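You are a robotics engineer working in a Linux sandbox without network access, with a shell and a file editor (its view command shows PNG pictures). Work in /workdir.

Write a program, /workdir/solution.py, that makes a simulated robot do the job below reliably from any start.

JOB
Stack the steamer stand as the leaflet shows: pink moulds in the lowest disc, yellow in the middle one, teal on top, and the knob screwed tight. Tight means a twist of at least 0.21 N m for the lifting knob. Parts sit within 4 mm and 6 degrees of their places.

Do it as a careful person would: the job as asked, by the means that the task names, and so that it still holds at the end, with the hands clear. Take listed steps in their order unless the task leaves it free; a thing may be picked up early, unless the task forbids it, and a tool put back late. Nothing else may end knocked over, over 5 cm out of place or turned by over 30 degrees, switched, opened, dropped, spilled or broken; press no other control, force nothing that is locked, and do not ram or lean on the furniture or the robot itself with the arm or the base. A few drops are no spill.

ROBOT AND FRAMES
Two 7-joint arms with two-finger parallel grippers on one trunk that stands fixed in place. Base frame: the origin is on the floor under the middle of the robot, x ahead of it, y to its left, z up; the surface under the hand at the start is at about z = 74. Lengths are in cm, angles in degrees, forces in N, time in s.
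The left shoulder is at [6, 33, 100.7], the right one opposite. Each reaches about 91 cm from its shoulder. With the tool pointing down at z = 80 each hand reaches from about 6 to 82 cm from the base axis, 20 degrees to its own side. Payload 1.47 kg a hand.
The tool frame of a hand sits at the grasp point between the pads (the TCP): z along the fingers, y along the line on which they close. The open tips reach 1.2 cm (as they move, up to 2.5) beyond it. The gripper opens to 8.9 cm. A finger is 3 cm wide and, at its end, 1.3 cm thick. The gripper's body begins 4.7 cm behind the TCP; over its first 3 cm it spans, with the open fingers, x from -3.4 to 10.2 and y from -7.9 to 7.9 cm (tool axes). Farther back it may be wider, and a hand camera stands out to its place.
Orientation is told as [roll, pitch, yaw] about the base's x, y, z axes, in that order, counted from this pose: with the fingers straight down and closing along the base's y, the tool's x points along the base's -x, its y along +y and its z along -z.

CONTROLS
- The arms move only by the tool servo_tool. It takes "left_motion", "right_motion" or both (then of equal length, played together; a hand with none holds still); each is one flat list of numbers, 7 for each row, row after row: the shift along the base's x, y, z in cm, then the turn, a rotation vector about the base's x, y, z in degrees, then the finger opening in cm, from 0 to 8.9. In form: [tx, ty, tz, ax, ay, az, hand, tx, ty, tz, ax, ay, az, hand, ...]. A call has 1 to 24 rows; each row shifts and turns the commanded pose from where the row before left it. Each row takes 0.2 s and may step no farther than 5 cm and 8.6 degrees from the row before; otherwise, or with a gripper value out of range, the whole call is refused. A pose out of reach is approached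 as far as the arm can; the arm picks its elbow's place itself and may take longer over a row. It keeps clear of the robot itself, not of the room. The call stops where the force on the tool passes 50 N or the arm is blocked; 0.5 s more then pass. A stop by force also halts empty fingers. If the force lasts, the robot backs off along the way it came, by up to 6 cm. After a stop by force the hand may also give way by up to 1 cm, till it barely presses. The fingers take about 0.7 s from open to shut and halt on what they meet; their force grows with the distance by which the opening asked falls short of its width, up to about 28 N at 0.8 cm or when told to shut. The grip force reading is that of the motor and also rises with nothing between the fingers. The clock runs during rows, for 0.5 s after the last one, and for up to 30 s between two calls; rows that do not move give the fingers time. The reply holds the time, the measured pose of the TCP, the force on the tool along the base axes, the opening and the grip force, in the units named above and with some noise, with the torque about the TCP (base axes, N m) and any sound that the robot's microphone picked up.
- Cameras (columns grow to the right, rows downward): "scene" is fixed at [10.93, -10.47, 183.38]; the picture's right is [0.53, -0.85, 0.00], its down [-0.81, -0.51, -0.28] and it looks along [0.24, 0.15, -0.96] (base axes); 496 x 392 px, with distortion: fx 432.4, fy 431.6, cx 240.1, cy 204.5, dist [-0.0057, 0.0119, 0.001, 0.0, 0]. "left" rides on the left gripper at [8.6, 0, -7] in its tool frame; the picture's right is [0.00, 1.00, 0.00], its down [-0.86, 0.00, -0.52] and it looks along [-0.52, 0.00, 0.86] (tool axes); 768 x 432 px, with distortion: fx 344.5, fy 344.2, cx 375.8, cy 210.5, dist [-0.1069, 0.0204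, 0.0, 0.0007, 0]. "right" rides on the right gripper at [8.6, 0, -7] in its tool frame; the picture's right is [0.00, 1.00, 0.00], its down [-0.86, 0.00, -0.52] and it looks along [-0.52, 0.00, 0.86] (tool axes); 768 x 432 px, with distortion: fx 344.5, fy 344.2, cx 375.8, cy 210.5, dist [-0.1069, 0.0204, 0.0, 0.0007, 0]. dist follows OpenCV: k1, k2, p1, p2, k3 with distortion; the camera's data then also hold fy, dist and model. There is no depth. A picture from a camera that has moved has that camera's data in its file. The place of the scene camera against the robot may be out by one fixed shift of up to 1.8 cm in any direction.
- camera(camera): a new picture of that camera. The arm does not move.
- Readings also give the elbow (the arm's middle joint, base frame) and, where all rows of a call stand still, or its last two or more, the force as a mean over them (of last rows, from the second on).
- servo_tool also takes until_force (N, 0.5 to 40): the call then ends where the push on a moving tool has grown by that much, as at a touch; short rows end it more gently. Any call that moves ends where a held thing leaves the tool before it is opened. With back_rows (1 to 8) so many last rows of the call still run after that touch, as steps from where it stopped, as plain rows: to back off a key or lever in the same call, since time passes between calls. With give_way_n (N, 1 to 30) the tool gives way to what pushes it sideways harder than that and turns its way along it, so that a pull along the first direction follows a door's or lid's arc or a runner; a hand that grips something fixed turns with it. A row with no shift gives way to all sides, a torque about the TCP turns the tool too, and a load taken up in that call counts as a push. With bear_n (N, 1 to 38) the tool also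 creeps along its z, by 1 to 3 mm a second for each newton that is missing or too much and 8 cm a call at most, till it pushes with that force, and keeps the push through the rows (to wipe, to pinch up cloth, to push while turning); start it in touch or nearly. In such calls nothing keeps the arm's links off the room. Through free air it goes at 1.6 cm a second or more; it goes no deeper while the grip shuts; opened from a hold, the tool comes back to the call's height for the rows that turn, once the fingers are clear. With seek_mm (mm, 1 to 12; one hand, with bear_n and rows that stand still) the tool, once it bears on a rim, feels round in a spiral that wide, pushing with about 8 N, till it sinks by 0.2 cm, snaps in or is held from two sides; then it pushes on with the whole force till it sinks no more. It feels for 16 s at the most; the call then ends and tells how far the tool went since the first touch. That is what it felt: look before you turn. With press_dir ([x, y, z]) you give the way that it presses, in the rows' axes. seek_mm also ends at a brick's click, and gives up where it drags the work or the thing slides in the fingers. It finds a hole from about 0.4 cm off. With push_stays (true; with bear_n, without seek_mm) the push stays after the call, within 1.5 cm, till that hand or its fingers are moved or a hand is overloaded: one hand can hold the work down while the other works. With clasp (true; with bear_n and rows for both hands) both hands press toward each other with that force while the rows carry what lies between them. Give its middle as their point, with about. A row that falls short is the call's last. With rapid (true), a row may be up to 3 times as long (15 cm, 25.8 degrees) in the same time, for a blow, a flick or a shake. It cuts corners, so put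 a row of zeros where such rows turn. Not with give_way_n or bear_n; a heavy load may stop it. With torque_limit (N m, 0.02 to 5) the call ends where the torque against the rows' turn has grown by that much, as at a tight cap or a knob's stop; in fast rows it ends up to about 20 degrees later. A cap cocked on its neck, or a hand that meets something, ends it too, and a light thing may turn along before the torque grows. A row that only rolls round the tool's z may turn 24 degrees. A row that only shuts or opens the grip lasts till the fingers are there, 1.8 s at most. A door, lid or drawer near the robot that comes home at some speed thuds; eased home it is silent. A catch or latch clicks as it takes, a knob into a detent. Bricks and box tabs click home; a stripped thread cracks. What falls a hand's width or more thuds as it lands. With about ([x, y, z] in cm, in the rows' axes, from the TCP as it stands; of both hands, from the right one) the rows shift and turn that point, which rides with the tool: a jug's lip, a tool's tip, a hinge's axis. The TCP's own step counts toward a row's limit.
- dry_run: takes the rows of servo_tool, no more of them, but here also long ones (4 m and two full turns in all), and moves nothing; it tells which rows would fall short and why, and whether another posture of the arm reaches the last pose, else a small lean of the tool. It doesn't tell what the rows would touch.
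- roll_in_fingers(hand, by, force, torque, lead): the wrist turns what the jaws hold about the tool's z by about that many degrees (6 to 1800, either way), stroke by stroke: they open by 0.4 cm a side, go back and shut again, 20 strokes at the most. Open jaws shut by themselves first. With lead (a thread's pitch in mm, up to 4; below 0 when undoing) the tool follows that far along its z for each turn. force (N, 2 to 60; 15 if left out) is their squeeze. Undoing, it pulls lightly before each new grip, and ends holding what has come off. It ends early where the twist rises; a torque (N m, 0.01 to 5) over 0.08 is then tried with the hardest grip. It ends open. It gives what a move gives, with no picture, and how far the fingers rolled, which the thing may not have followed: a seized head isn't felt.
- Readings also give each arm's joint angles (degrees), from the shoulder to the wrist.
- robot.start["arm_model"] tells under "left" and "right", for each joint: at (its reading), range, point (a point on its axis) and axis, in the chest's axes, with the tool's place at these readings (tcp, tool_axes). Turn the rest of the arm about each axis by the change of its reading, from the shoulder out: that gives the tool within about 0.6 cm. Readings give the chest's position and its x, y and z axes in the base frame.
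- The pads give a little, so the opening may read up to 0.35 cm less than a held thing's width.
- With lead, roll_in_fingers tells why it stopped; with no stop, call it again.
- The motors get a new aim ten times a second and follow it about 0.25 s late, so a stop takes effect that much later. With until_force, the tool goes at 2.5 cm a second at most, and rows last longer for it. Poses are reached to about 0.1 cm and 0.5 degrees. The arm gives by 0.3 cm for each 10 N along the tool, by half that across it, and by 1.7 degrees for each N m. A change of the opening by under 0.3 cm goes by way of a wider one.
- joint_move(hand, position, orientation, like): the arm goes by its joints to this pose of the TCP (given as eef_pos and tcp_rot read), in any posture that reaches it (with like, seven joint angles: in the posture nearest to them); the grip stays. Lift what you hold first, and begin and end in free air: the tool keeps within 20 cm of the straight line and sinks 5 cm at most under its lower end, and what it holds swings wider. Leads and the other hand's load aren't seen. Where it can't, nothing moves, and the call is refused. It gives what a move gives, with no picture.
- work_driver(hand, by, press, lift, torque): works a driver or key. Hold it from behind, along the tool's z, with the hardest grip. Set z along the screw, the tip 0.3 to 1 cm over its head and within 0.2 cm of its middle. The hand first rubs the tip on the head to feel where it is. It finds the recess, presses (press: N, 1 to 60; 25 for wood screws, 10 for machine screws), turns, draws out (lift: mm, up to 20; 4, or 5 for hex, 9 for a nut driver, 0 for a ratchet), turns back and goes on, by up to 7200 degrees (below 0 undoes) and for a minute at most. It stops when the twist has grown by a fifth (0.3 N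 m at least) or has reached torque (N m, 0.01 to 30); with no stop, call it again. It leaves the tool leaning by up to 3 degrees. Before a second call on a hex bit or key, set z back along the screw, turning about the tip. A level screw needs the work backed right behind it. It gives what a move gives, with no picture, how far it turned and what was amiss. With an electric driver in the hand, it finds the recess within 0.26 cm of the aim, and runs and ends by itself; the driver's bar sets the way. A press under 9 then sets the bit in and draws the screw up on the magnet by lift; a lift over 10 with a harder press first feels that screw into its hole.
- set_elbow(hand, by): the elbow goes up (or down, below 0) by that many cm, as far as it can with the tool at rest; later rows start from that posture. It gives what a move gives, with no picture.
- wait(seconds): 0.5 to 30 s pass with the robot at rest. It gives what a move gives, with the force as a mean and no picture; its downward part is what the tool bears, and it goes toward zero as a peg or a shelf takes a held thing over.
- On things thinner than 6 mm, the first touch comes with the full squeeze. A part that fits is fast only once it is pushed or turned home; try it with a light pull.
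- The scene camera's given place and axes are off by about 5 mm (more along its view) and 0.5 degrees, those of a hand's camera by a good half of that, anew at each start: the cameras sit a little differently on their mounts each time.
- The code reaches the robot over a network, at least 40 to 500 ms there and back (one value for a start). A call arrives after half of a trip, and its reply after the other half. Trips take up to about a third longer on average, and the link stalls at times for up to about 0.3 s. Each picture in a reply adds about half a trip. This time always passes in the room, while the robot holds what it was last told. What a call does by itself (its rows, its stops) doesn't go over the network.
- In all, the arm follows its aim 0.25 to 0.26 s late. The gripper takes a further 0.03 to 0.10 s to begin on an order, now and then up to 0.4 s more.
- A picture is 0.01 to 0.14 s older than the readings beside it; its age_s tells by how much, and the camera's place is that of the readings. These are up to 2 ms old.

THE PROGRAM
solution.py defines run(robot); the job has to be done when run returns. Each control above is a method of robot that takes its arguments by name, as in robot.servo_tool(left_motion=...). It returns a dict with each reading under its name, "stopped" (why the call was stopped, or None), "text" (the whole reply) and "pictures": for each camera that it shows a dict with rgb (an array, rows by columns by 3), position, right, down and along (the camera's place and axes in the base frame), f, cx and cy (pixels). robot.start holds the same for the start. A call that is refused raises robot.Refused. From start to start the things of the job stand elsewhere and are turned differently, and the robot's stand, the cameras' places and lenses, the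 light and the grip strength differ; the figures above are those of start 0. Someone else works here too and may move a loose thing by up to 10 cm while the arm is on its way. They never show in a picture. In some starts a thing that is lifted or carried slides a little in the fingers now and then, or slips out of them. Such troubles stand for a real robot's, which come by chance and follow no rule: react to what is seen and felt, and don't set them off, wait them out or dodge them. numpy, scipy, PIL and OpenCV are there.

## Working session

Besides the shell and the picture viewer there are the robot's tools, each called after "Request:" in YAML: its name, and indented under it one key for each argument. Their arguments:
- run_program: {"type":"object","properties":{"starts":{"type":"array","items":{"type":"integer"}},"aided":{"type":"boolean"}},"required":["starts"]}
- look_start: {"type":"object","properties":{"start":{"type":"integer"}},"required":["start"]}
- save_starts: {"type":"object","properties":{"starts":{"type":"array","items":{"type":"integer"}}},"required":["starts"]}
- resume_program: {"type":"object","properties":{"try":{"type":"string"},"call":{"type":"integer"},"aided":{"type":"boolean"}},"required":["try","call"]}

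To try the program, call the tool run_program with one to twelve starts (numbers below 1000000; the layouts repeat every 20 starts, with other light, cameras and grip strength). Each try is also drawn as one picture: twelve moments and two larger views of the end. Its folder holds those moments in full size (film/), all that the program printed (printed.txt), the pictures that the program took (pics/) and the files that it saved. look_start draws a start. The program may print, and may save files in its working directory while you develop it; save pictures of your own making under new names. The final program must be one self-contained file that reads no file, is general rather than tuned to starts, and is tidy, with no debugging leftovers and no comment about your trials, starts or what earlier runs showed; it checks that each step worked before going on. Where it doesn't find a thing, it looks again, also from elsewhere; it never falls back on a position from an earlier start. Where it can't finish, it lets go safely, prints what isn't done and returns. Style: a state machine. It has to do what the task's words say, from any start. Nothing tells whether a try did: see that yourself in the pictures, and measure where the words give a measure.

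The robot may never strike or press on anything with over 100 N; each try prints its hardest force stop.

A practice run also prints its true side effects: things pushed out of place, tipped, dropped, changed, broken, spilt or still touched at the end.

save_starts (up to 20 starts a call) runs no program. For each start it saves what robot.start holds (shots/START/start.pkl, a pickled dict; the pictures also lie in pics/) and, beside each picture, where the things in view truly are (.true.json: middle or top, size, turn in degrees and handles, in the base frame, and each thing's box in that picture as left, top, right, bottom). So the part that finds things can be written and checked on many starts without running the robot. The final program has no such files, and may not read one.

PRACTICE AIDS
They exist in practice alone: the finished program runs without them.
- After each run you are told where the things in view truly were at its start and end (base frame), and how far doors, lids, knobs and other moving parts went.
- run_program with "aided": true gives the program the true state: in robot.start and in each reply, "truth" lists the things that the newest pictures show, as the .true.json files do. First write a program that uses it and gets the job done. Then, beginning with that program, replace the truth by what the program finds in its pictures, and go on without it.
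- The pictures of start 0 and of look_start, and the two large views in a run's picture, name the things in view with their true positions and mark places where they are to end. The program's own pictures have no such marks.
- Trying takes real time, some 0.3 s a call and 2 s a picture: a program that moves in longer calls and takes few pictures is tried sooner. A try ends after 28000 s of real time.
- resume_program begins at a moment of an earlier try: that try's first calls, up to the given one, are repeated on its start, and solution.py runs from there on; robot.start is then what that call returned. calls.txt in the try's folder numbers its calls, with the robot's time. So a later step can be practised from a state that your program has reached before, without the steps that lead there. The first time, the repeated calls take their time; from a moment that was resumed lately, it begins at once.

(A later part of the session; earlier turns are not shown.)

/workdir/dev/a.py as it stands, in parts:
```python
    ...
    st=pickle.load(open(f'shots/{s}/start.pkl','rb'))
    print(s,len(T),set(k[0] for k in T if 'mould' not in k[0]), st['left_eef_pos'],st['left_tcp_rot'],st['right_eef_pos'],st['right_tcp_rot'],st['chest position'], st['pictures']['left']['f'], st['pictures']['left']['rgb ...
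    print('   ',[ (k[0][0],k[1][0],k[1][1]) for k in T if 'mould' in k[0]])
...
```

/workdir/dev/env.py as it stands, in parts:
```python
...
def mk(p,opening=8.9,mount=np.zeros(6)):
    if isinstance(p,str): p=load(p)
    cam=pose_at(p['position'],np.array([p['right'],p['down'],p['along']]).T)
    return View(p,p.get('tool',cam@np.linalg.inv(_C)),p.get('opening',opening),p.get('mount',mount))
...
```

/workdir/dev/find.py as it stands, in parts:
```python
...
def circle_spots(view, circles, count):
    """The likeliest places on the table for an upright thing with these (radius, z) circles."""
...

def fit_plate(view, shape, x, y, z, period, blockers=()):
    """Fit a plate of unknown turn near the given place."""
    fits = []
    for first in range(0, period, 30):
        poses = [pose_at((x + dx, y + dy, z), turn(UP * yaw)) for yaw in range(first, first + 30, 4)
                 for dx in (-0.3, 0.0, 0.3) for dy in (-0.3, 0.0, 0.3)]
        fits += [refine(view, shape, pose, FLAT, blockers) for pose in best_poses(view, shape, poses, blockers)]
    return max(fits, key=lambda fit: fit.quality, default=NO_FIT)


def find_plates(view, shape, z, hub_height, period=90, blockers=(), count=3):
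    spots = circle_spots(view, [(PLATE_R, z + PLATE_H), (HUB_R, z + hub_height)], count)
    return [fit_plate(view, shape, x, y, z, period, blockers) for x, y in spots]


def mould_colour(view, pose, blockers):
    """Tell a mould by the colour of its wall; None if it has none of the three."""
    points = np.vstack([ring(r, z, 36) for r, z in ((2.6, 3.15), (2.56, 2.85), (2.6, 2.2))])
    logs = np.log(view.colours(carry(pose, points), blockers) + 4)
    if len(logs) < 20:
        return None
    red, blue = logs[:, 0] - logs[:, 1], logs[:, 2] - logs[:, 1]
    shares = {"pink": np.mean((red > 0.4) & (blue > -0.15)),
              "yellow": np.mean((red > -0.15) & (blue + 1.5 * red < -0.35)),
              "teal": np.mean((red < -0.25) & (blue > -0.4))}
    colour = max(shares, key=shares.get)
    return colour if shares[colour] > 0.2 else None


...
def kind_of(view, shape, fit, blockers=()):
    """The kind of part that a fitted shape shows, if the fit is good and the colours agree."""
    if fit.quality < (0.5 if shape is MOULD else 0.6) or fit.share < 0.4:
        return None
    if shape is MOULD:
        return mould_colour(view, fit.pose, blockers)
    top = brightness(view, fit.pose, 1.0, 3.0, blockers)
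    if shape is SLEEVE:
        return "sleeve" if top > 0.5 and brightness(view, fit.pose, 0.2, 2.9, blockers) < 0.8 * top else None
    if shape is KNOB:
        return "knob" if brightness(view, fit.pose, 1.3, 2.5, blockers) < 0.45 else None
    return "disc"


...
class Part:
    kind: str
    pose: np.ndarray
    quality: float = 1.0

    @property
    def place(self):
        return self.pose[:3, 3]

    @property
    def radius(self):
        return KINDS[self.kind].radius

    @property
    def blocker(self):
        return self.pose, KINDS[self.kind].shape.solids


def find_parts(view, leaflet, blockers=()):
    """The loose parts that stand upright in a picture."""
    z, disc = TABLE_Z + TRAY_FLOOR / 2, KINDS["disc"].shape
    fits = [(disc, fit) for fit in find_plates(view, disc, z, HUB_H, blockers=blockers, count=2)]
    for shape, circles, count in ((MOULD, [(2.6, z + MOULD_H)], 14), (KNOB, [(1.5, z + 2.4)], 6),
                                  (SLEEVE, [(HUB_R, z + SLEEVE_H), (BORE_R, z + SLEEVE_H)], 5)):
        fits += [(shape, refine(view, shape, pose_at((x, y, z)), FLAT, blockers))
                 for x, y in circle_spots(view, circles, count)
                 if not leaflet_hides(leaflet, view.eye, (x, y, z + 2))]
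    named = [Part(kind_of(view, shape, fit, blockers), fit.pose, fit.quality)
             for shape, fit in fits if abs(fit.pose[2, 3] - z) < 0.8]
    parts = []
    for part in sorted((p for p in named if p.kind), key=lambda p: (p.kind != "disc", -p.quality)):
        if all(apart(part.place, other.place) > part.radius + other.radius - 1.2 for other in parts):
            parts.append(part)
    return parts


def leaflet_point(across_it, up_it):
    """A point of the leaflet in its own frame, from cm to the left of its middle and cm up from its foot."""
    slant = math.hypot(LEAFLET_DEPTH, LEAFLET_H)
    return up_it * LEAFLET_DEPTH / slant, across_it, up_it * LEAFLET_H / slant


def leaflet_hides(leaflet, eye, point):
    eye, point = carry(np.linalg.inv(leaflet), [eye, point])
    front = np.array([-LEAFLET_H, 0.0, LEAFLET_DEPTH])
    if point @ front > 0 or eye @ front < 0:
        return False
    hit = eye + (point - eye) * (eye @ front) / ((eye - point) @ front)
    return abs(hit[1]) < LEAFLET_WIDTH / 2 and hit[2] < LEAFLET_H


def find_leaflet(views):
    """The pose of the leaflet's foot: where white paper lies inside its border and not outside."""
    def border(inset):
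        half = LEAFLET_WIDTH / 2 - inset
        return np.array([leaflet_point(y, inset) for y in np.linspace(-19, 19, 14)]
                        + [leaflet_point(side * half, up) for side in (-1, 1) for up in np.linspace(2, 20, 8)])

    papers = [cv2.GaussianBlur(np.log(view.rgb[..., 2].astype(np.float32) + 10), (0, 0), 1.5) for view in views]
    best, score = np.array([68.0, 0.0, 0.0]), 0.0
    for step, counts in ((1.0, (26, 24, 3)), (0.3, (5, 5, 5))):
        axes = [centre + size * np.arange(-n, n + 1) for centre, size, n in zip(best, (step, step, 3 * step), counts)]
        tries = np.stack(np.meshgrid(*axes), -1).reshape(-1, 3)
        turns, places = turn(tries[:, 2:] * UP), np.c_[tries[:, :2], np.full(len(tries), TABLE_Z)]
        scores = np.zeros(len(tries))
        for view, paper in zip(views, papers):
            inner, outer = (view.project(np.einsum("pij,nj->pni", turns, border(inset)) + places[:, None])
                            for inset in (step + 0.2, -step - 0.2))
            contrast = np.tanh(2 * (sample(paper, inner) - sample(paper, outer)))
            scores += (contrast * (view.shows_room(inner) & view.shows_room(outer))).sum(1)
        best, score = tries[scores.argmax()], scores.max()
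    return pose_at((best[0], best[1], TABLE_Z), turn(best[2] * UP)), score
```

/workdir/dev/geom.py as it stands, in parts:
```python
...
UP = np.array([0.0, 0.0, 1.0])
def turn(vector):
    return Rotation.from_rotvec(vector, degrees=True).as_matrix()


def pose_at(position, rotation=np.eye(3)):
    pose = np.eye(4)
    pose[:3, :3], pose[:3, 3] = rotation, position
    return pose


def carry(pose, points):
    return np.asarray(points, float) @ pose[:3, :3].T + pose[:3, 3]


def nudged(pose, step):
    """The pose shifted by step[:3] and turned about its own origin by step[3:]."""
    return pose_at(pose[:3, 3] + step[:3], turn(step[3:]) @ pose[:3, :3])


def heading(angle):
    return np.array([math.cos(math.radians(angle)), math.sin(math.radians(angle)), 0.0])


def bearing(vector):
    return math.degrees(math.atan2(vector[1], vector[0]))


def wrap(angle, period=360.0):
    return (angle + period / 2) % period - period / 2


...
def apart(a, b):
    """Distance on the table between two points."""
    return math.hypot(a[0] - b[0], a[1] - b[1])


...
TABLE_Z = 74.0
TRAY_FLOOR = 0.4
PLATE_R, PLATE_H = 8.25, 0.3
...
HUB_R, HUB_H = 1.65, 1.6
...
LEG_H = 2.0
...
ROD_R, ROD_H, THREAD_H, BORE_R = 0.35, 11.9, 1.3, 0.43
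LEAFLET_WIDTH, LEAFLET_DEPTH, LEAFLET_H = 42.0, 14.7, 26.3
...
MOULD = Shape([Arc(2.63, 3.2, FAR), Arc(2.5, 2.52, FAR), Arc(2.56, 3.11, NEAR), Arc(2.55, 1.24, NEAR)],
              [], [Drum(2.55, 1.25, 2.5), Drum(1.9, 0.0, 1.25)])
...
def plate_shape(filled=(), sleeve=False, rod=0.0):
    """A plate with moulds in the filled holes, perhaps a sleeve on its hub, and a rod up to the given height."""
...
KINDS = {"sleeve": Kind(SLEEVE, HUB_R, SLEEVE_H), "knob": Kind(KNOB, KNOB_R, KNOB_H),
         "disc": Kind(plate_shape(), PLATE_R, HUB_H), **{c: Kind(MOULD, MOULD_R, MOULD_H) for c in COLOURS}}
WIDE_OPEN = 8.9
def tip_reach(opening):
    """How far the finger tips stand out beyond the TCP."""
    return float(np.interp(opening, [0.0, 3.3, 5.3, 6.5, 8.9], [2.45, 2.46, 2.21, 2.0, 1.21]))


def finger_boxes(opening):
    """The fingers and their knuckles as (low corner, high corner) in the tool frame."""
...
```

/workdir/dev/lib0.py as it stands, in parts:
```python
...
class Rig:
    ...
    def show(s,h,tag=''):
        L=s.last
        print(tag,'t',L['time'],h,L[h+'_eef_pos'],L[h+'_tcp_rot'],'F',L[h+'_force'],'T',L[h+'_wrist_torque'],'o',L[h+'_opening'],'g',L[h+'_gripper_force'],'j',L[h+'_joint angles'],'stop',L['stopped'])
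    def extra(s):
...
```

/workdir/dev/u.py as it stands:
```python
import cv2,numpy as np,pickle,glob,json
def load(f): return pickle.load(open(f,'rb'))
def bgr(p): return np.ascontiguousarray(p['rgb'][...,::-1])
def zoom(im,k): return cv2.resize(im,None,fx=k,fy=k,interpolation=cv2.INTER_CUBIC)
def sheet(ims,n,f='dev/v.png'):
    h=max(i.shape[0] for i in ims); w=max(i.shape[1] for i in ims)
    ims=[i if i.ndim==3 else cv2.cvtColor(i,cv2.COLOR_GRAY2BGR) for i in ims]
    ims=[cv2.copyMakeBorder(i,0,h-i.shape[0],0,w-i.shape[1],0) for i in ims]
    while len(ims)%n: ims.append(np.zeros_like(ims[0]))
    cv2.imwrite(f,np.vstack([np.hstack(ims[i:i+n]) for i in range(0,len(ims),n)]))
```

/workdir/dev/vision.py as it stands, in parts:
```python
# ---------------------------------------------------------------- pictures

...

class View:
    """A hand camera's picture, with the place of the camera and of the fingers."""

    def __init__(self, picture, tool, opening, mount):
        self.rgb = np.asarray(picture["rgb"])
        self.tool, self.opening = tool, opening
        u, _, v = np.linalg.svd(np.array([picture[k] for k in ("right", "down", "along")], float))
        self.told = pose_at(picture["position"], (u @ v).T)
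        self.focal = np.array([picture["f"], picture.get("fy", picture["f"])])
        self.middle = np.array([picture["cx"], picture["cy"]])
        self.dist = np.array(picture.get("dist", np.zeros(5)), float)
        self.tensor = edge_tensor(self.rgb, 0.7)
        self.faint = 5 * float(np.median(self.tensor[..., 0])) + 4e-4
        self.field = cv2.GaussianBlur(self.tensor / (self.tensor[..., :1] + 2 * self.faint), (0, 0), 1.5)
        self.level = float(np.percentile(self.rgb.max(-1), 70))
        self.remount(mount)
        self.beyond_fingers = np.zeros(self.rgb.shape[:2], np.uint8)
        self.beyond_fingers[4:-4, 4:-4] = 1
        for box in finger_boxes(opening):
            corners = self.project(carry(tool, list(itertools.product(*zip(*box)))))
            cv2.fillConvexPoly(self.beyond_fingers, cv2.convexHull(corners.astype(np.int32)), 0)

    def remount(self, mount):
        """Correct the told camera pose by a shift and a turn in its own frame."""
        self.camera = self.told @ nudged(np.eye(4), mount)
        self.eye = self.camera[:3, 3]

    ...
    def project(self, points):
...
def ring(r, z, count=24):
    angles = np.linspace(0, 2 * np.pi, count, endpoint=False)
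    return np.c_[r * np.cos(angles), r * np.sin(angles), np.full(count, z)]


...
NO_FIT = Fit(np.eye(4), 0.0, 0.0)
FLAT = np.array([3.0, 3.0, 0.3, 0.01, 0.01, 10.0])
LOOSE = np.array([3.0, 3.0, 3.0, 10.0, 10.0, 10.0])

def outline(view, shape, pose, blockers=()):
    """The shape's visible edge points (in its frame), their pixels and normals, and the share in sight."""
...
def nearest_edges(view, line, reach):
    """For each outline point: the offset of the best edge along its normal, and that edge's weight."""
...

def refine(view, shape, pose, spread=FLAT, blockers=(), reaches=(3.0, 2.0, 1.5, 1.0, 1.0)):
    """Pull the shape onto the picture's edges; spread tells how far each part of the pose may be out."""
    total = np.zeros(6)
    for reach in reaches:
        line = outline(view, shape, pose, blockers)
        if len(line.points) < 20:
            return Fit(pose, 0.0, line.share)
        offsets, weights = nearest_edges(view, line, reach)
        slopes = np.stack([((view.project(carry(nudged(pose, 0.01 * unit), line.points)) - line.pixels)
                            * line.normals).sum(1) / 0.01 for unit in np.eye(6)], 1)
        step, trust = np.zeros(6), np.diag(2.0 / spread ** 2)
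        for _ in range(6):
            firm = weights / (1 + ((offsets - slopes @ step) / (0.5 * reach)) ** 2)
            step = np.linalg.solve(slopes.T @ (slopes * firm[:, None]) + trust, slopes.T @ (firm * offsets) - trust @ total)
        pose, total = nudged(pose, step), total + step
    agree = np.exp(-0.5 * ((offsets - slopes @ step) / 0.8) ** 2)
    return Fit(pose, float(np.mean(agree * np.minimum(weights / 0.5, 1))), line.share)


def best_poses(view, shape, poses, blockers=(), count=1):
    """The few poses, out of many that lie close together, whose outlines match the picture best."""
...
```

```bash
cd /workdir
python3 - <<'E'
s=open('dev/find.py').read()
s=s.replace("(0.5 if shape is MOULD else 0.6)","(0.42 if shape is MOULD else 0.6)").replace("shares[colour] > 0.2","shares[colour] > 0.15")
s=s.replace('''        fits += [(shape, refine(view, shape, pose_at((x, y, z)), FLAT, blockers))
                 for x, y in circle_spots(view, circles, count)
                 if not leaflet_hides(leaflet, view.eye, (x, y, z + 2))]''','''        fits += [(shape, fit_upright(view, shape, x, y, z, blockers)) for x, y in circle_spots(view, circles, count)
                 if not leaflet_hides(leaflet, view.eye, (x, y, z + 2))]''')
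s=s.replace("abs(fit.pose[2, 3] - z) < 0.8]","abs(fit.pose[2, 3] - z) < 1.1]")
s=s.replace('''def fit_plate(''','''def best_fit(view, shape, poses, spread=FLAT, blockers=(), count=1, axes=np.eye(3)):
    """The best fit that starts from any of the given poses."""
    fits = [refine(view, shape, pose, spread, blockers, axes) for pose in best_poses(view, shape, poses, blockers, count)]
    return max(fits, key=lambda fit: fit.quality, default=NO_FIT)


def fit_upright(view, shape, x, y, z, blockers=()):
    steps = np.linspace(-0.6, 0.6, 7)
    return best_fit(view, shape, [pose_at((x + dx, y + dy, z)) for dx in steps for dy in steps], FLAT, blockers)


def fit_plate(''')
s=s.replace("        fits += [refine(view, shape, pose, FLAT, blockers) for pose in best_poses(view, shape, poses, blockers)]\n    return max(fits, key=lambda fit: fit.quality, default=NO_FIT)","        fits.append(best_fit(view, shape, poses, FLAT, blockers))\n    return max(fits, key=lambda fit: fit.quality)")
s=s.replace('''    @property
    def blocker(self):
        return self.pose, KINDS[self.kind].shape.solids
''','''    @property
    def shape(self):
        return KINDS[self.kind].shape

    @property
    def blocker(self):
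        return self.pose, self.shape.solids

    def points(self):
        """Points on its top, for keeping the hand clear."""
        height = KINDS[self.kind].height
        rings = [ring(self.radius, PLATE_H if self.kind == "disc" else height, int(6 * self.radius)), ring(1.4, height, 8)]
        return carry(self.pose, np.vstack(rings))

    def overlaps(self, other):
        return apart(self.place, other.place) < self.radius + other.radius - 1.2
''')
s=s.replace("if all(apart(part.place, other.place) > part.radius + other.radius - 1.2 for other in parts):","if not any(part.overlaps(other) for other in parts):")
s=s.replace("best, score = np.array([68.0, 0.0, 0.0]), 0.0","best, score = np.array([68.0, 0.0, 0.0]), 0.0").replace("    return pose_at((best[0], best[1], TABLE_Z), turn(best[2] * UP)), score\n","    return pose_at((best[0], best[1], TABLE_Z), turn(best[2] * UP)) if score > 12 else None\n")
s=s.replace('''def leaflet_hides''','''def leaflet_points(leaflet):
    """Points on the leaflet and on the prop behind it, for keeping the hand clear."""
    face = [leaflet_point(y, up) for y in np.linspace(-0.5, 0.5, 22) * LEAFLET_WIDTH for up in np.linspace(0, 30, 16)]
    flank = [(x + back, y, z) for x, y, z in face if abs(y) > 20.9 for back in (2, 4, 7, 10)]
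    return carry(leaflet, face + flank)


def leaflet_hides''')
s+='''

def fit_held(view, part):
    """Where a part is between the fingers; it may have slid or swung about the line on which they close."""
    axes, expected = view.tool[:3, :3], view.tool @ part.pose
    fit = refine(view, part.shape, expected, SWUNG, axes=axes)
    if fit.quality < 0.7:
        grip = carry(view.tool, (0.0, 0.0, 1.8))
        swings = [pose_at(grip, turn(axes[:, 1] * angle)) @ pose_at(-grip) @ expected for angle in range(-40, 41, 5)]
        slides = [axes @ (x, 0.0, z) for x in np.linspace(-1.2, 1.2, 13) for z in np.linspace(-0.4, 1.2, 9)]
        fits = [best_fit(view, part.shape, [pose_at(slide) @ swing for slide in slides], SWUNG, axes=axes) for swing in swings]
        fit = max(fits + [fit], key=lambda fit: fit.quality)
    if fit.quality > 0 and fit.pose[:3, 2] @ expected[:3, 2] > math.cos(math.radians(3)):
        fit = refine(view, part.shape, pose_at(fit.pose[:3, 3], expected[:3, :3]), SLID, axes=axes)
    return fit


def fit_mount(sightings, shape):
    """The camera's true seat on the hand from (view, fit) sightings of one plate, and the misfit in pixels."""
    first = sightings[0][1].pose
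    edges = []
    for view, fit in sightings:
        quarters = 90 * round((bearing(first[:3, 0]) - bearing(fit.pose[:3, 0])) / 90)
        line = outline(view, shape, fit.pose @ pose_at((0, 0, 0), turn(quarters * UP)))
        offsets, weights = nearest_edges(view, line, 1.0)
        edges.append((view, line, line.pixels + offsets[:, None] * line.normals, weights))

    def misfits(unknown):
        pose = pose_at((*unknown[6:8], TABLE_Z + LEG_H), turn(unknown[8] * UP))
        for view, _ in sightings:
            view.remount(unknown[:6])
        return np.concatenate([weights * ((view.project(carry(pose, line.points)) - found) * line.normals).sum(1)
                               for view, line, found, weights in edges] + [unknown[:6] / (0.3, 0.3, 0.3, 0.5, 0.5, 0.5)])

    start = np.r_[np.zeros(6), first[:2, 3], bearing(first[:3, 0])]
    solved = least_squares(misfits, start, loss="soft_l1", f_scale=0.4, x_scale=0.1)
    return solved.x[:6], float(np.percentile(np.abs(solved.fun), 75))
'''
open('dev/find.py','w').write(s)
v=open('dev/vision.py').read()
v=v.replace('''def refine(view, shape, pose, spread=FLAT, blockers=(), reaches=(3.0, 2.0, 1.5, 1.0, 1.0)):
    """Pull the shape onto the picture's edges; spread tells how far each part of the pose may be out."""
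    total = np.zeros(6)
    for reach in reaches:''','''def refine(view, shape, pose, spread=FLAT, blockers=(), axes=np.eye(3)):
    """Pull the shape onto the picture's edges; spread tells how far it may be out along and about the axes."""
    total, basis = np.zeros(6), np.kron(np.eye(2), axes)
    for reach in (3.0, 2.0, 1.5, 1.0, 1.0):''')
v=v.replace("for unit in np.eye(6)], 1)","for unit in basis.T], 1)").replace("nudged(pose, step), total + step","nudged(pose, basis @ step), total + step")
v=v.replace("LOOSE = np","SEATED = np.array([3.0, 3.0, 0.02, 0.01, 0.01, 10.0])\nSLID = np.array([1.0, 0.1, 0.3, 0.01, 0.01, 10.0])\nSWUNG = np.array([1.0, 0.1, 0.5, 0.3, 10.0, 10.0])\nLOOSE = np")
open('dev/vision.py','w').write(v)
E
cat > dev/motion.py <<'E'
# ---------------------------------------------------------------- the arms
#
# An aim is x, y, z, roll, pitch, yaw of a tool. Its yaw runs on beyond a full turn, so that it
# also tells which way round the wrist has to go.

TOOL_DOWN = np.diag([-1.0, 1.0, -1.0])
RAISE = np.array([0.0, 0.0, 1.0, 0.0, 0.0, 0.0])
ROW_SHIFT, ROW_TURN, MOVING_ROWS = 4.5, 8.3, 23
WRIST_BACK, WRIST_ASIDE = 24.7, 7.6
MAX_STRETCH, MAX_WINDING = 64.3, 165.0
PALM = 4.7
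TRAVEL_Z = TABLE_Z + LEG_H + ROD_H + 6.0


def tool_pose(aim):
    return pose_at(aim[:3], Rotation.from_euler("xyz", aim[3:], degrees=True).as_matrix() @ TOOL_DOWN)


def aim_of(pose):
    return np.r_[pose[:3, 3], Rotation.from_matrix(pose[:3, :3] @ TOOL_DOWN).as_euler("xyz", degrees=True)]


def holding_aim(grip, place, yaw):
    """The aim with this yaw that stands a part, whose pose in the tool is grip, upright on the place."""
    x, y, z = TOOL_DOWN @ grip[:3, 2]
    aim = np.r_[0.0, 0.0, 0.0, math.degrees(math.atan2(y, z)), -math.degrees(math.asin(x)), yaw]
    aim[:3] = place - carry(tool_pose(aim), grip[:3, 3])
    return aim


def body_boxes(opening):
    """The gripper's body, its camera and the wrist as (low corner, high corner) in the tool frame."""
    half, knuckle = max(opening / 2 + 3.45, 5.3), tip_reach(opening) - 4.1
    return [((-3.4, -half, -7.7), (3.4, half, -PALM)), ((-5.2, -5.2, -30.0), (5.2, 5.2, -7.7)),
            ((3.4, -6.0, -7.7), (10.2, 6.0, -PALM)), ((3.4, -6.0, -13.0), (12.5, 6.0, -7.7)),
            ((-1.8, half - 2.0, -PALM), (1.8, half, knuckle)), ((-1.8, -half, -PALM), (1.8, 2.0 - half, knuckle))]


def clearance(aim, opening, obstacles, held=None):
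    """The gap between the hand with what it holds and the nearest obstacle point or the table."""
    tool = tool_pose(aim)
    body = np.array(body_boxes(opening))
    middles, halves = body.mean(1), (body[:, 1] - body[:, 0]) / 2
    gap = (carry(tool, middles)[:, 2] - halves @ np.abs(tool[2, :3])).min() - TABLE_Z - TRAY_RIM
    points = carry(np.linalg.inv(tool), obstacles[np.abs(obstacles - aim[:3]).max(1) < 28])
    boxes = np.vstack([body, finger_boxes(opening)])
    beyond = np.abs(points[:, None] - boxes.mean(1)) - (boxes[:, 1] - boxes[:, 0]) / 2
    gaps = np.linalg.norm(np.maximum(beyond, 0), axis=2) + np.minimum(beyond.max(2), 0)
    gap = gaps.min(initial=gap)
    if held:
        x, y, z = carry(np.linalg.inv(held.pose), points).T
        gap = np.maximum(np.hypot(x, y) - held.radius, np.maximum(-z, z - KINDS[held.kind].height)).min(initial=gap)
    return float(gap)


def eased(start, end, row_shift):
    """The aims after each row of a straight move that starts and ends gently."""
    change = end - start
    turned = np.linalg.norm(change[3:5]) + abs(change[5])
    need = max(np.linalg.norm(change[:3]) / row_shift, turned / ROW_TURN)
    for count in itertools.count(1):
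        rows = np.arange(count) + 0.5
        speeds = np.minimum(np.minimum(rows, count - rows) / 2.5, 1.0)
        if speeds.sum() >= need:
            break
    if count > MOVING_ROWS:
        return eased(start, start + change / 2, row_shift) + eased(start + change / 2, end, row_shift)
    return [[start + change * share for share in np.cumsum(speeds) / speeds.sum()]]


class Arm:
    """One arm with its gripper and camera. Every move tells whether it ran to its end."""

    def __init__(self, robot, name, side):
        self.robot, self.name, self.side = robot, name, side
        self.reply = robot.start
        self.shoulder = np.add(robot.start["chest position"], robot.start["arm_model"][name]["point"][1])
        self.opening, self.held, self.mount = WIDE_OPEN, None, np.zeros(6)
        self.take_aim_from_readings()
        self.tool_in_camera = np.linalg.inv(told_pose(robot.start["pictures"][name])) @ tool_pose(self.aim)

    def read(self, what):
        return np.asarray(self.reply[f"{self.name}_{what}"], float)

    def winding(self, aim):
        """About the angle of the last joint at this aim."""
        return self.side * (aim[5] - bearing(aim[:3] - self.shoulder)) - 180.0

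    def wound(self, aim, near=0.0):
        """The same pose with the whole turns that bring the last joint nearest to the given angle."""
        return np.r_[aim[:5], aim[5] + 360 * self.side * round((near - self.winding(aim)) / 360)]

    def aim_at(self, position, winding, pitch=0.0):
        return np.r_[position, 0.0, pitch, bearing(np.subtract(position, self.shoulder)) + self.side * (winding + 180.0)]

    def stretch(self, aim):
        """How far the wrist would be from the shoulder."""
        along = tool_pose(aim)[:3, 2]
        back = self.shoulder - aim[:3] + WRIST_BACK * along
        return math.hypot(back @ along, np.linalg.norm(np.cross(back, along)) - WRIST_ASIDE)

    def strain(self, aim):
        """A cost for coming near the arm's limits; infinite beyond them."""
        winding, stretch = abs(self.winding(aim)), self.stretch(aim)
        if winding > MAX_WINDING or stretch > MAX_STRETCH:
            return math.inf
        return max(winding - 135, 0) / 10 + max(stretch - 60, 0)

    def measured(self):
        return self.wound(np.r_[self.read("eef_pos"), self.read("tcp_rot")], self.read("joint angles")[6])

    def take_aim_from_readings(self):
        self.aim = self.measured()

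    def holds(self):
        return float(self.read("opening")) > self.opening + 0.2 and float(self.read("gripper_force")) > 2.5

    def play(self, aims, **options):
        rows, before = [], self.aim
        for aim in aims:
            turned = Rotation.from_matrix(tool_pose(aim)[:3, :3] @ tool_pose(before)[:3, :3].T)
            rows += [*(aim - before)[:3], *turned.as_rotvec(degrees=True), self.opening]
            before = aim
        self.reply = self.robot.servo_tool(**{f"{self.name}_motion": [float(v) for v in rows]}, **options)
        if self.reply["stopped"] or "approached as far as" in self.reply["text"]:
            self.take_aim_from_readings()
            return False
        self.aim = before
        return True

    def move(self, *waypoints, row_shift=ROW_SHIFT):
        calls, start = [[]], self.aim
        for end in waypoints:
            for leg in eased(start, end, row_shift) if np.abs(end - start).max() > 0.01 else []:
                if len(calls[-1]) + len(leg) > MOVING_ROWS:
                    calls.append([])
                calls[-1] += leg
            start = end
        return all(self.play(aims + aims[-1:]) for aims in calls if aims)

    def settle(self, goal, tolerance):
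        """Move to the goal and take up what friction in the joints leaves over."""
        if not self.move(goal, row_shift=3.0):
            return False
        for _ in range(3):
            error = goal - self.measured()
            error[5] = wrap(error[5])
            if np.linalg.norm(error[:3]) < tolerance:
                break
            if not self.play([self.aim + 0.8 * error] * 2):
                return False
        return True

    def feel(self, change, force, row_shift):
        """Move by the change, but stop at a touch."""
        count = min(max(math.ceil(np.linalg.norm(change[:3]) / row_shift), 1), MOVING_ROWS)
        aims = [self.aim + change * (row + 1) / count for row in range(count)]
        return self.play(aims + aims[-1:], until_force=force)

    def set_fingers(self, opening):
        self.opening = opening
        self.play([self.aim])

    def raise_elbow(self):
        """Bring an elbow that has swung far aside back up."""
        aside = np.cross(UP, heading(bearing(self.aim[:3] - self.shoulder))) @ (self.read("elbow") - self.shoulder)
        if abs(aside) > 18:
            self.reply = self.robot.set_elbow(hand=self.name, by=8)
            self.take_aim_from_readings()

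    def routes(self, goal):
        """Ways to the goal, the plainest first: across at a safe height, if need be nearer to the shoulder."""
        if apart(self.aim, goal) < 4 and abs(goal[5] - self.aim[5]) < 20:
            yield [goal]
        for level, pulls in itertools.product((TRAVEL_Z, TRAVEL_Z + 5), itertools.product((0, 18), repeat=2)):
            ends = []
            for aim, pull in zip((self.aim, goal), pulls):
                back = aim - pull * np.r_[heading(bearing(aim[:3] - self.shoulder)), 0, 0, 0]
                ends.append([back + RAISE * min(3, max(level - aim[2], 0))] * (pull > 0) + [back + RAISE * max(level - aim[2], 0)])
            yield ends[0] + ends[1][::-1] + [goal]

    def travel(self, goal, obstacles):
        """Go to the goal by the first route that is clear and within reach, or else by the clearest."""
        def room(aim):
            return min(clearance(aim, self.opening, obstacles, self.held), 5 * (MAX_STRETCH + 0.5 - self.stretch(aim)))

        wanted, best = min(2.5, room(self.aim) - 0.2, room(goal) - 0.2), (-math.inf, None)
        for route in self.routes(goal):
            least = min(room(aim) for start, end in zip([self.aim] + route, route)
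                        for leg in eased(start, end, 3.0) for aim in leg)
            best = max(best, (least, route), key=lambda entry: entry[0])
            if least >= wanted:
                break
        if best[0] < min(wanted, 0.3) or not self.move(*best[1]):
            return False
        self.raise_elbow()
        return True

    def look(self):
        picture = self.robot.camera(camera=self.name)["pictures"][self.name]
        return View(picture, told_pose(picture) @ self.tool_in_camera, float(self.read("opening")), self.mount)
E
python3 - <<'E'
v=open('/workdir/dev/vision.py').read()
v=v.replace('''        u, _, v = np.linalg.svd(np.array([picture[k] for k in ("right", "down", "along")], float))
        self.told = pose_at(picture["position"], (u @ v).T)
''','''        self.told = told_pose(picture)
''')
v=v.replace('''class View:''','''def told_pose(picture):
    u, _, v = np.linalg.svd(np.array([picture[axis] for axis in ("right", "down", "along")], float))
    return pose_at(picture["position"], (u @ v).T)


class View:''')
open('/workdir/dev/vision.py','w').write(v)
g=open('/workdir/dev/geom.py').read().replace("TRAY_FLOOR = 0.4","TRAY_FLOOR, TRAY_RIM = 0.4, 1.2")
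open('/workdir/dev/geom.py','w').write(g)
E
cat > dev/e4.py <<'E'
from env import *
import re
mL,mR=load('dev/m0.pkl')
# mount from run 003 / 006
for d in sorted(glob.glob('runs/006_start*'))[:4]:
  for h in 'LR':
    sh=plate_shape(rod=ROD_H); S=[]
    for n in ['C%s1'%h,'C%s2'%h]:
        v=mk(f'{d}/{n}.pkl'); f=max(find_plates(v,sh,76.0,HUB_H),key=lambda f:f.quality); S.append((v,f))
    print(d[-2:],h,[round(f.quality,2) for v,f in S],*fit_mount(S,sh))
for f in sorted(glob.glob('runs/004_start0/P*_held.pkl'))+sorted(glob.glob('runs/004_start0/P*_over.pkl')):
    p=load(f); h,k=f.split('_')[2:4]
    op={'sleeve':3.25,'disc':3.25,'knob':3.1}.get(k,5.1)
    v=mk(p,op,mL if h=='l' else mR)
    z={'sleeve':4.06,'disc':2.9,'knob':3.96}.get(k,4.1)
    if k=='disc': continue
    g=pose_at((0,0,z),TOOL_DOWN)
    a=refine(v,KINDS[k].shape,v.tool@g,SWUNG,axes=v.tool[:3,:3]); b=fit_held(v,Part(k,g))
    A=np.linalg.inv(v.tool)@a.pose; B=np.linalg.inv(v.tool)@b.pose
    print(f[16:-4],'%.2f'%a.quality,A[:3,3]-g[:3,3],np.degrees(A[:2,2]),'| %.2f'%b.quality,B[:3,3]-g[:3,3])
E
python3 dev/e4.py
```

```text
20 L [0.87, 0.9] [-0.15 -0.11 -0.62 -0.06  0.08  0.1 ] 0.4049564610131765
20 R [0.84, 0.84] [-0.13 -0.36  0.24  0.05 -0.12 -0.01] 0.4960101134397733
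23 L [0.79, 0.78] [ 0.17  0.06 -0.38 -0.23  0.14  0.01] 0.5744298632569291
23 R [0.82, 0.81] [ 0.08  0.59 -0.01 -0.07 -0.11 -0.13] 0.48275538300557447
25 L [0.87, 0.86] [ 0.23  0.04  0.03 -0.3  -0.11 -0.14] 0.46308327271800276
25 R [0.88, 0.87] [ 0.23  0.11  0.13 -0.02  0.31  0.03] 0.4566903225849328
27 L [0.87, 0.93] [-0.01  0.03  0.12 -0.15 -0.05 -0.02] 0.3165424269145474
27 R [0.88, 0.94] [ 0.08  0.25 -0.06  0.17  0.09  0.01] 0.2740414091157207
P02_l_pink_held 0.79 [-0.03 -0.    0.03] [-0.01  0.03] | 0.78 [-0.03 -0.    0.03]
P06_l_pink_held 0.82 [-0.07  0.01  0.02] [0.02 0.01] | 0.82 [-0.06  0.02  0.02]
P10_r_pink_held 0.88 [-0.04 -0.01 -0.03] [-0.16 -0.02] | 0.88 [-0.05 -0.01 -0.02]
P14_r_pink_held 0.84 [ 0.   -0.02 -0.  ] [-0.24 -0.01] | 0.84 [-0.02 -0.02  0.01]
P18_r_sleeve_held 0.80 [ 0.04 -0.01  0.04] [ 0.02 -0.  ] | 0.80 [ 0.05 -0.01  0.04]
P28_l_yellow_held 0.67 [-0.15 -0.    0.  ] [2.05 0.05] | 0.83 [-0.07  0.   -0.06]
P32_l_yellow_held 0.22 [-0.1  -0.   -0.01] [ 0.66 -0.02] | 0.28 [-0.58  0.02  0.87]
P36_r_yellow_held 0.73 [-0.25 -0.01  0.06] [2.4 0. ] | 0.90 [-0.12 -0.02 -0.02]
P40_r_yellow_held 0.77 [-0.14 -0.01 -0.01] [ 0.98 -0.06] | 0.90 [-0.09 -0.01 -0.05]
P44_r_sleeve_held 0.76 [-0.03 -0.02  0.01] [ 0.2 -0. ] | 0.75 [-0.02 -0.02  0.01]
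P54_r_teal_held 0.94 [-0.14 -0.02  0.07] [-0.51  0.04] | 0.91 [-0.19 -0.02  0.1 ]
P58_r_teal_held 0.91 [-0.06 -0.   -0.03] [-0.54 -0.12] | 0.87 [-0.11 -0.01  0.01]
P62_l_teal_held 0.91 [0.03 0.01 0.03] [-0.27  0.04] | 0.90 [0.01 0.01 0.04]
P66_l_teal_held 0.87 [-0.01  0.01 -0.09] [-0.2  -0.04] | 0.87 [-0.03  0.01 -0.07]
P70_r_knob_held 0.74 [ 0.15 -0.    0.01] [-0.45 -0.  ] | 0.74 [ 0.16 -0.   -0.  ]
P03_l_pink_over 0.83 [-0.01  0.    0.02] [-0.15  0.06] | 0.82 [-0.02  0.    0.03]
P07_l_pink_over 0.36 [0.02 0.04 0.1 ] [-0.1   0.01] | 0.83 [-0.26  0.02 -0.49]
P11_r_pink_over 0.77 [-0.02 -0.01 -0.04] [-0.3  -0.05] | 0.78 [-0.05 -0.01 -0.02]
P15_r_pink_over 0.71 [-0.02 -0.02  0.01] [ 0.11 -0.02] | 0.70 [-0.01 -0.02  0.01]
P19_r_sleeve_over 0.70 [ 0.06 -0.01  0.05] [-1.8   0.06] | 0.75 [ 0.07 -0.02  0.01]
P29_l_yellow_over 0.70 [-0.15 -0.01 -0.  ] [2.04 0.01] | 0.84 [-0.07 -0.   -0.06]
P33_l_yellow_over 0.18 [-0.08 -0.02  0.08] [-0.03  0.  ] | 0.31 [1.44 0.01 0.44]
P37_r_yellow_over 0.77 [-0.11 -0.01 -0.03] [-0.13  0.04] | 0.77 [-0.13 -0.01 -0.02]
P41_r_yellow_over 0.79 [-0.09 -0.01 -0.05] [-0.14 -0.11] | 0.79 [-0.1  -0.01 -0.05]
P45_r_sleeve_over 0.74 [-0.04 -0.02  0.02] [0.28 0.01] | 0.74 [-0.03 -0.02  0.02]
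P55_r_teal_over 0.91 [-0.16 -0.02  0.08] [-0.46 -0.01] | 0.89 [-0.21 -0.02  0.11]
P59_r_teal_over 0.80 [-0.07 -0.01 -0.02] [-0.25 -0.06] | 0.80 [-0.09 -0.01 -0.  ]
P63_l_teal_over 0.93 [0.06 0.01 0.  ] [-0.42  0.04] | 0.90 [0.02 0.01 0.03]
P67_l_teal_over 0.83 [ 0.01  0.02 -0.1 ] [-0.38 -0.04] | 0.83 [-0.04  0.02 -0.07]
P71_r_knob_over 0.70 [ 0.19  0.   -0.06] [-0.02  0.01] | 0.70 [ 0.19  0.   -0.06]
```

```bash
cd /workdir && python3 - <<'E'
import sys; sys.path.insert(0,'dev')
from u import *
fs=[glob.glob(f'runs/004_start0/P{n}_*.pkl')[0] for n in ['06','07','32','24']]
print(fs); sheet([bgr(load(f)) for f in fs],2)
E
grep -n "" runs/004_start0/printed.txt | sed -n 14,30p | cut -c1-200
```

```text
['runs/004_start0/P06_l_pink_held.pkl', 'runs/004_start0/P07_l_pink_over.pkl', 'runs/004_start0/P32_l_yellow_held.pkl', 'runs/004_start0/P24_l_disc_over.pkl']
14:   fine [0.05]
15:pink seat t 99.8 [44.58, 5.67, 79.77] [-0.3, 0.1, -126.4] F [0.1, 0.5, -0.5] o 5.07 g 5.3 el [16.17, -17.35, 124.36] j7 -18.2 STOP
16:   fine [0.17, 0.09, 0.03]
17:pink grip t 114.0 [41.53, -20.94, 78.54] [0.2, 0.0, -45.2] F [-0.3, 0.4, 0.6] o 5.08 g 5.9 el [12.0, -29.46, 129.63] j7 -120.0 
18:pink lift t 116.2 [41.22, -20.81, 93.95] [0.2, 0.0, -45.2] F [-1.6, -0.7, -0.1] o 5.08 g 5.6 el [4.85, -40.41, 129.84] j7 -104.3 
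19:   fine [0.05, 0.11, 0.03]
20:pink seat t 130.0 [45.52, -1.54, 79.75] [0.3, 0.0, 142.8] F [0.1, -1.2, 0.7] o 5.08 g 5.1 el [16.11, -21.16, 125.88] j7 69.0 STOP
21:   fine [0.05]
22:sleeve grip t 148.2 [34.61, -48.81, 78.09] [0.1, -0.1, -29.8] F [-0.2, 0.1, 0.1] o 3.2 g 22.0 el [-4.41, -55.61, 117.26] j7 -129.6 
23:sleeve lift t 150.3 [34.51, -48.99, 93.99] [0.1, -0.1, -29.8] F [-0.1, -0.3, -0.7] o 3.2 g 22.1 el [-8.02, -53.14, 117.69] j7 -137.0 
24:   fine [0.07, 0.09, 0.05]
25:sleeve down t 159.3 [41.52, 1.39, 90.59] [0.1, -0.1, -29.8] F [-0.6, 0.5, -0.2] o 3.2 g 21.9 el [9.87, -23.02, 128.84] j7 -115.2 
26:sleeve down t 161.4 [41.5, 1.48, 88.45] [0.1, -0.1, -29.8] F [-0.4, 1.0, -0.8] o 3.2 g 21.6 el [9.52, -22.04, 128.03] j7 -116.7 
27:sleeve down t 163.6 [41.44, 1.5, 86.62] [0.3, -0.2, -29.8] F [2.1, 1.3, 0.4] o 3.2 g 22.3 el [9.81, -20.78, 127.91] j7 -118.0 
28:sleeve down t 165.8 [41.47, 1.5, 84.53] [0.3, -0.1, -29.8] F [0.4, 2.4, 0.2] o 3.2 g 21.9 el [9.88, -19.54, 127.23] j7 -120.6 
29:sleeve down t 167.5 [41.5, 1.48, 83.25] [0.1, -0.1, -29.8] F [0.6, 2.6, 0.5] o 3.2 g 21.8 el [10.06, -18.81, 126.56] j7 -121.5 STOP
30:   fine [0.16, 0.07, 0.08, 0.09]
```

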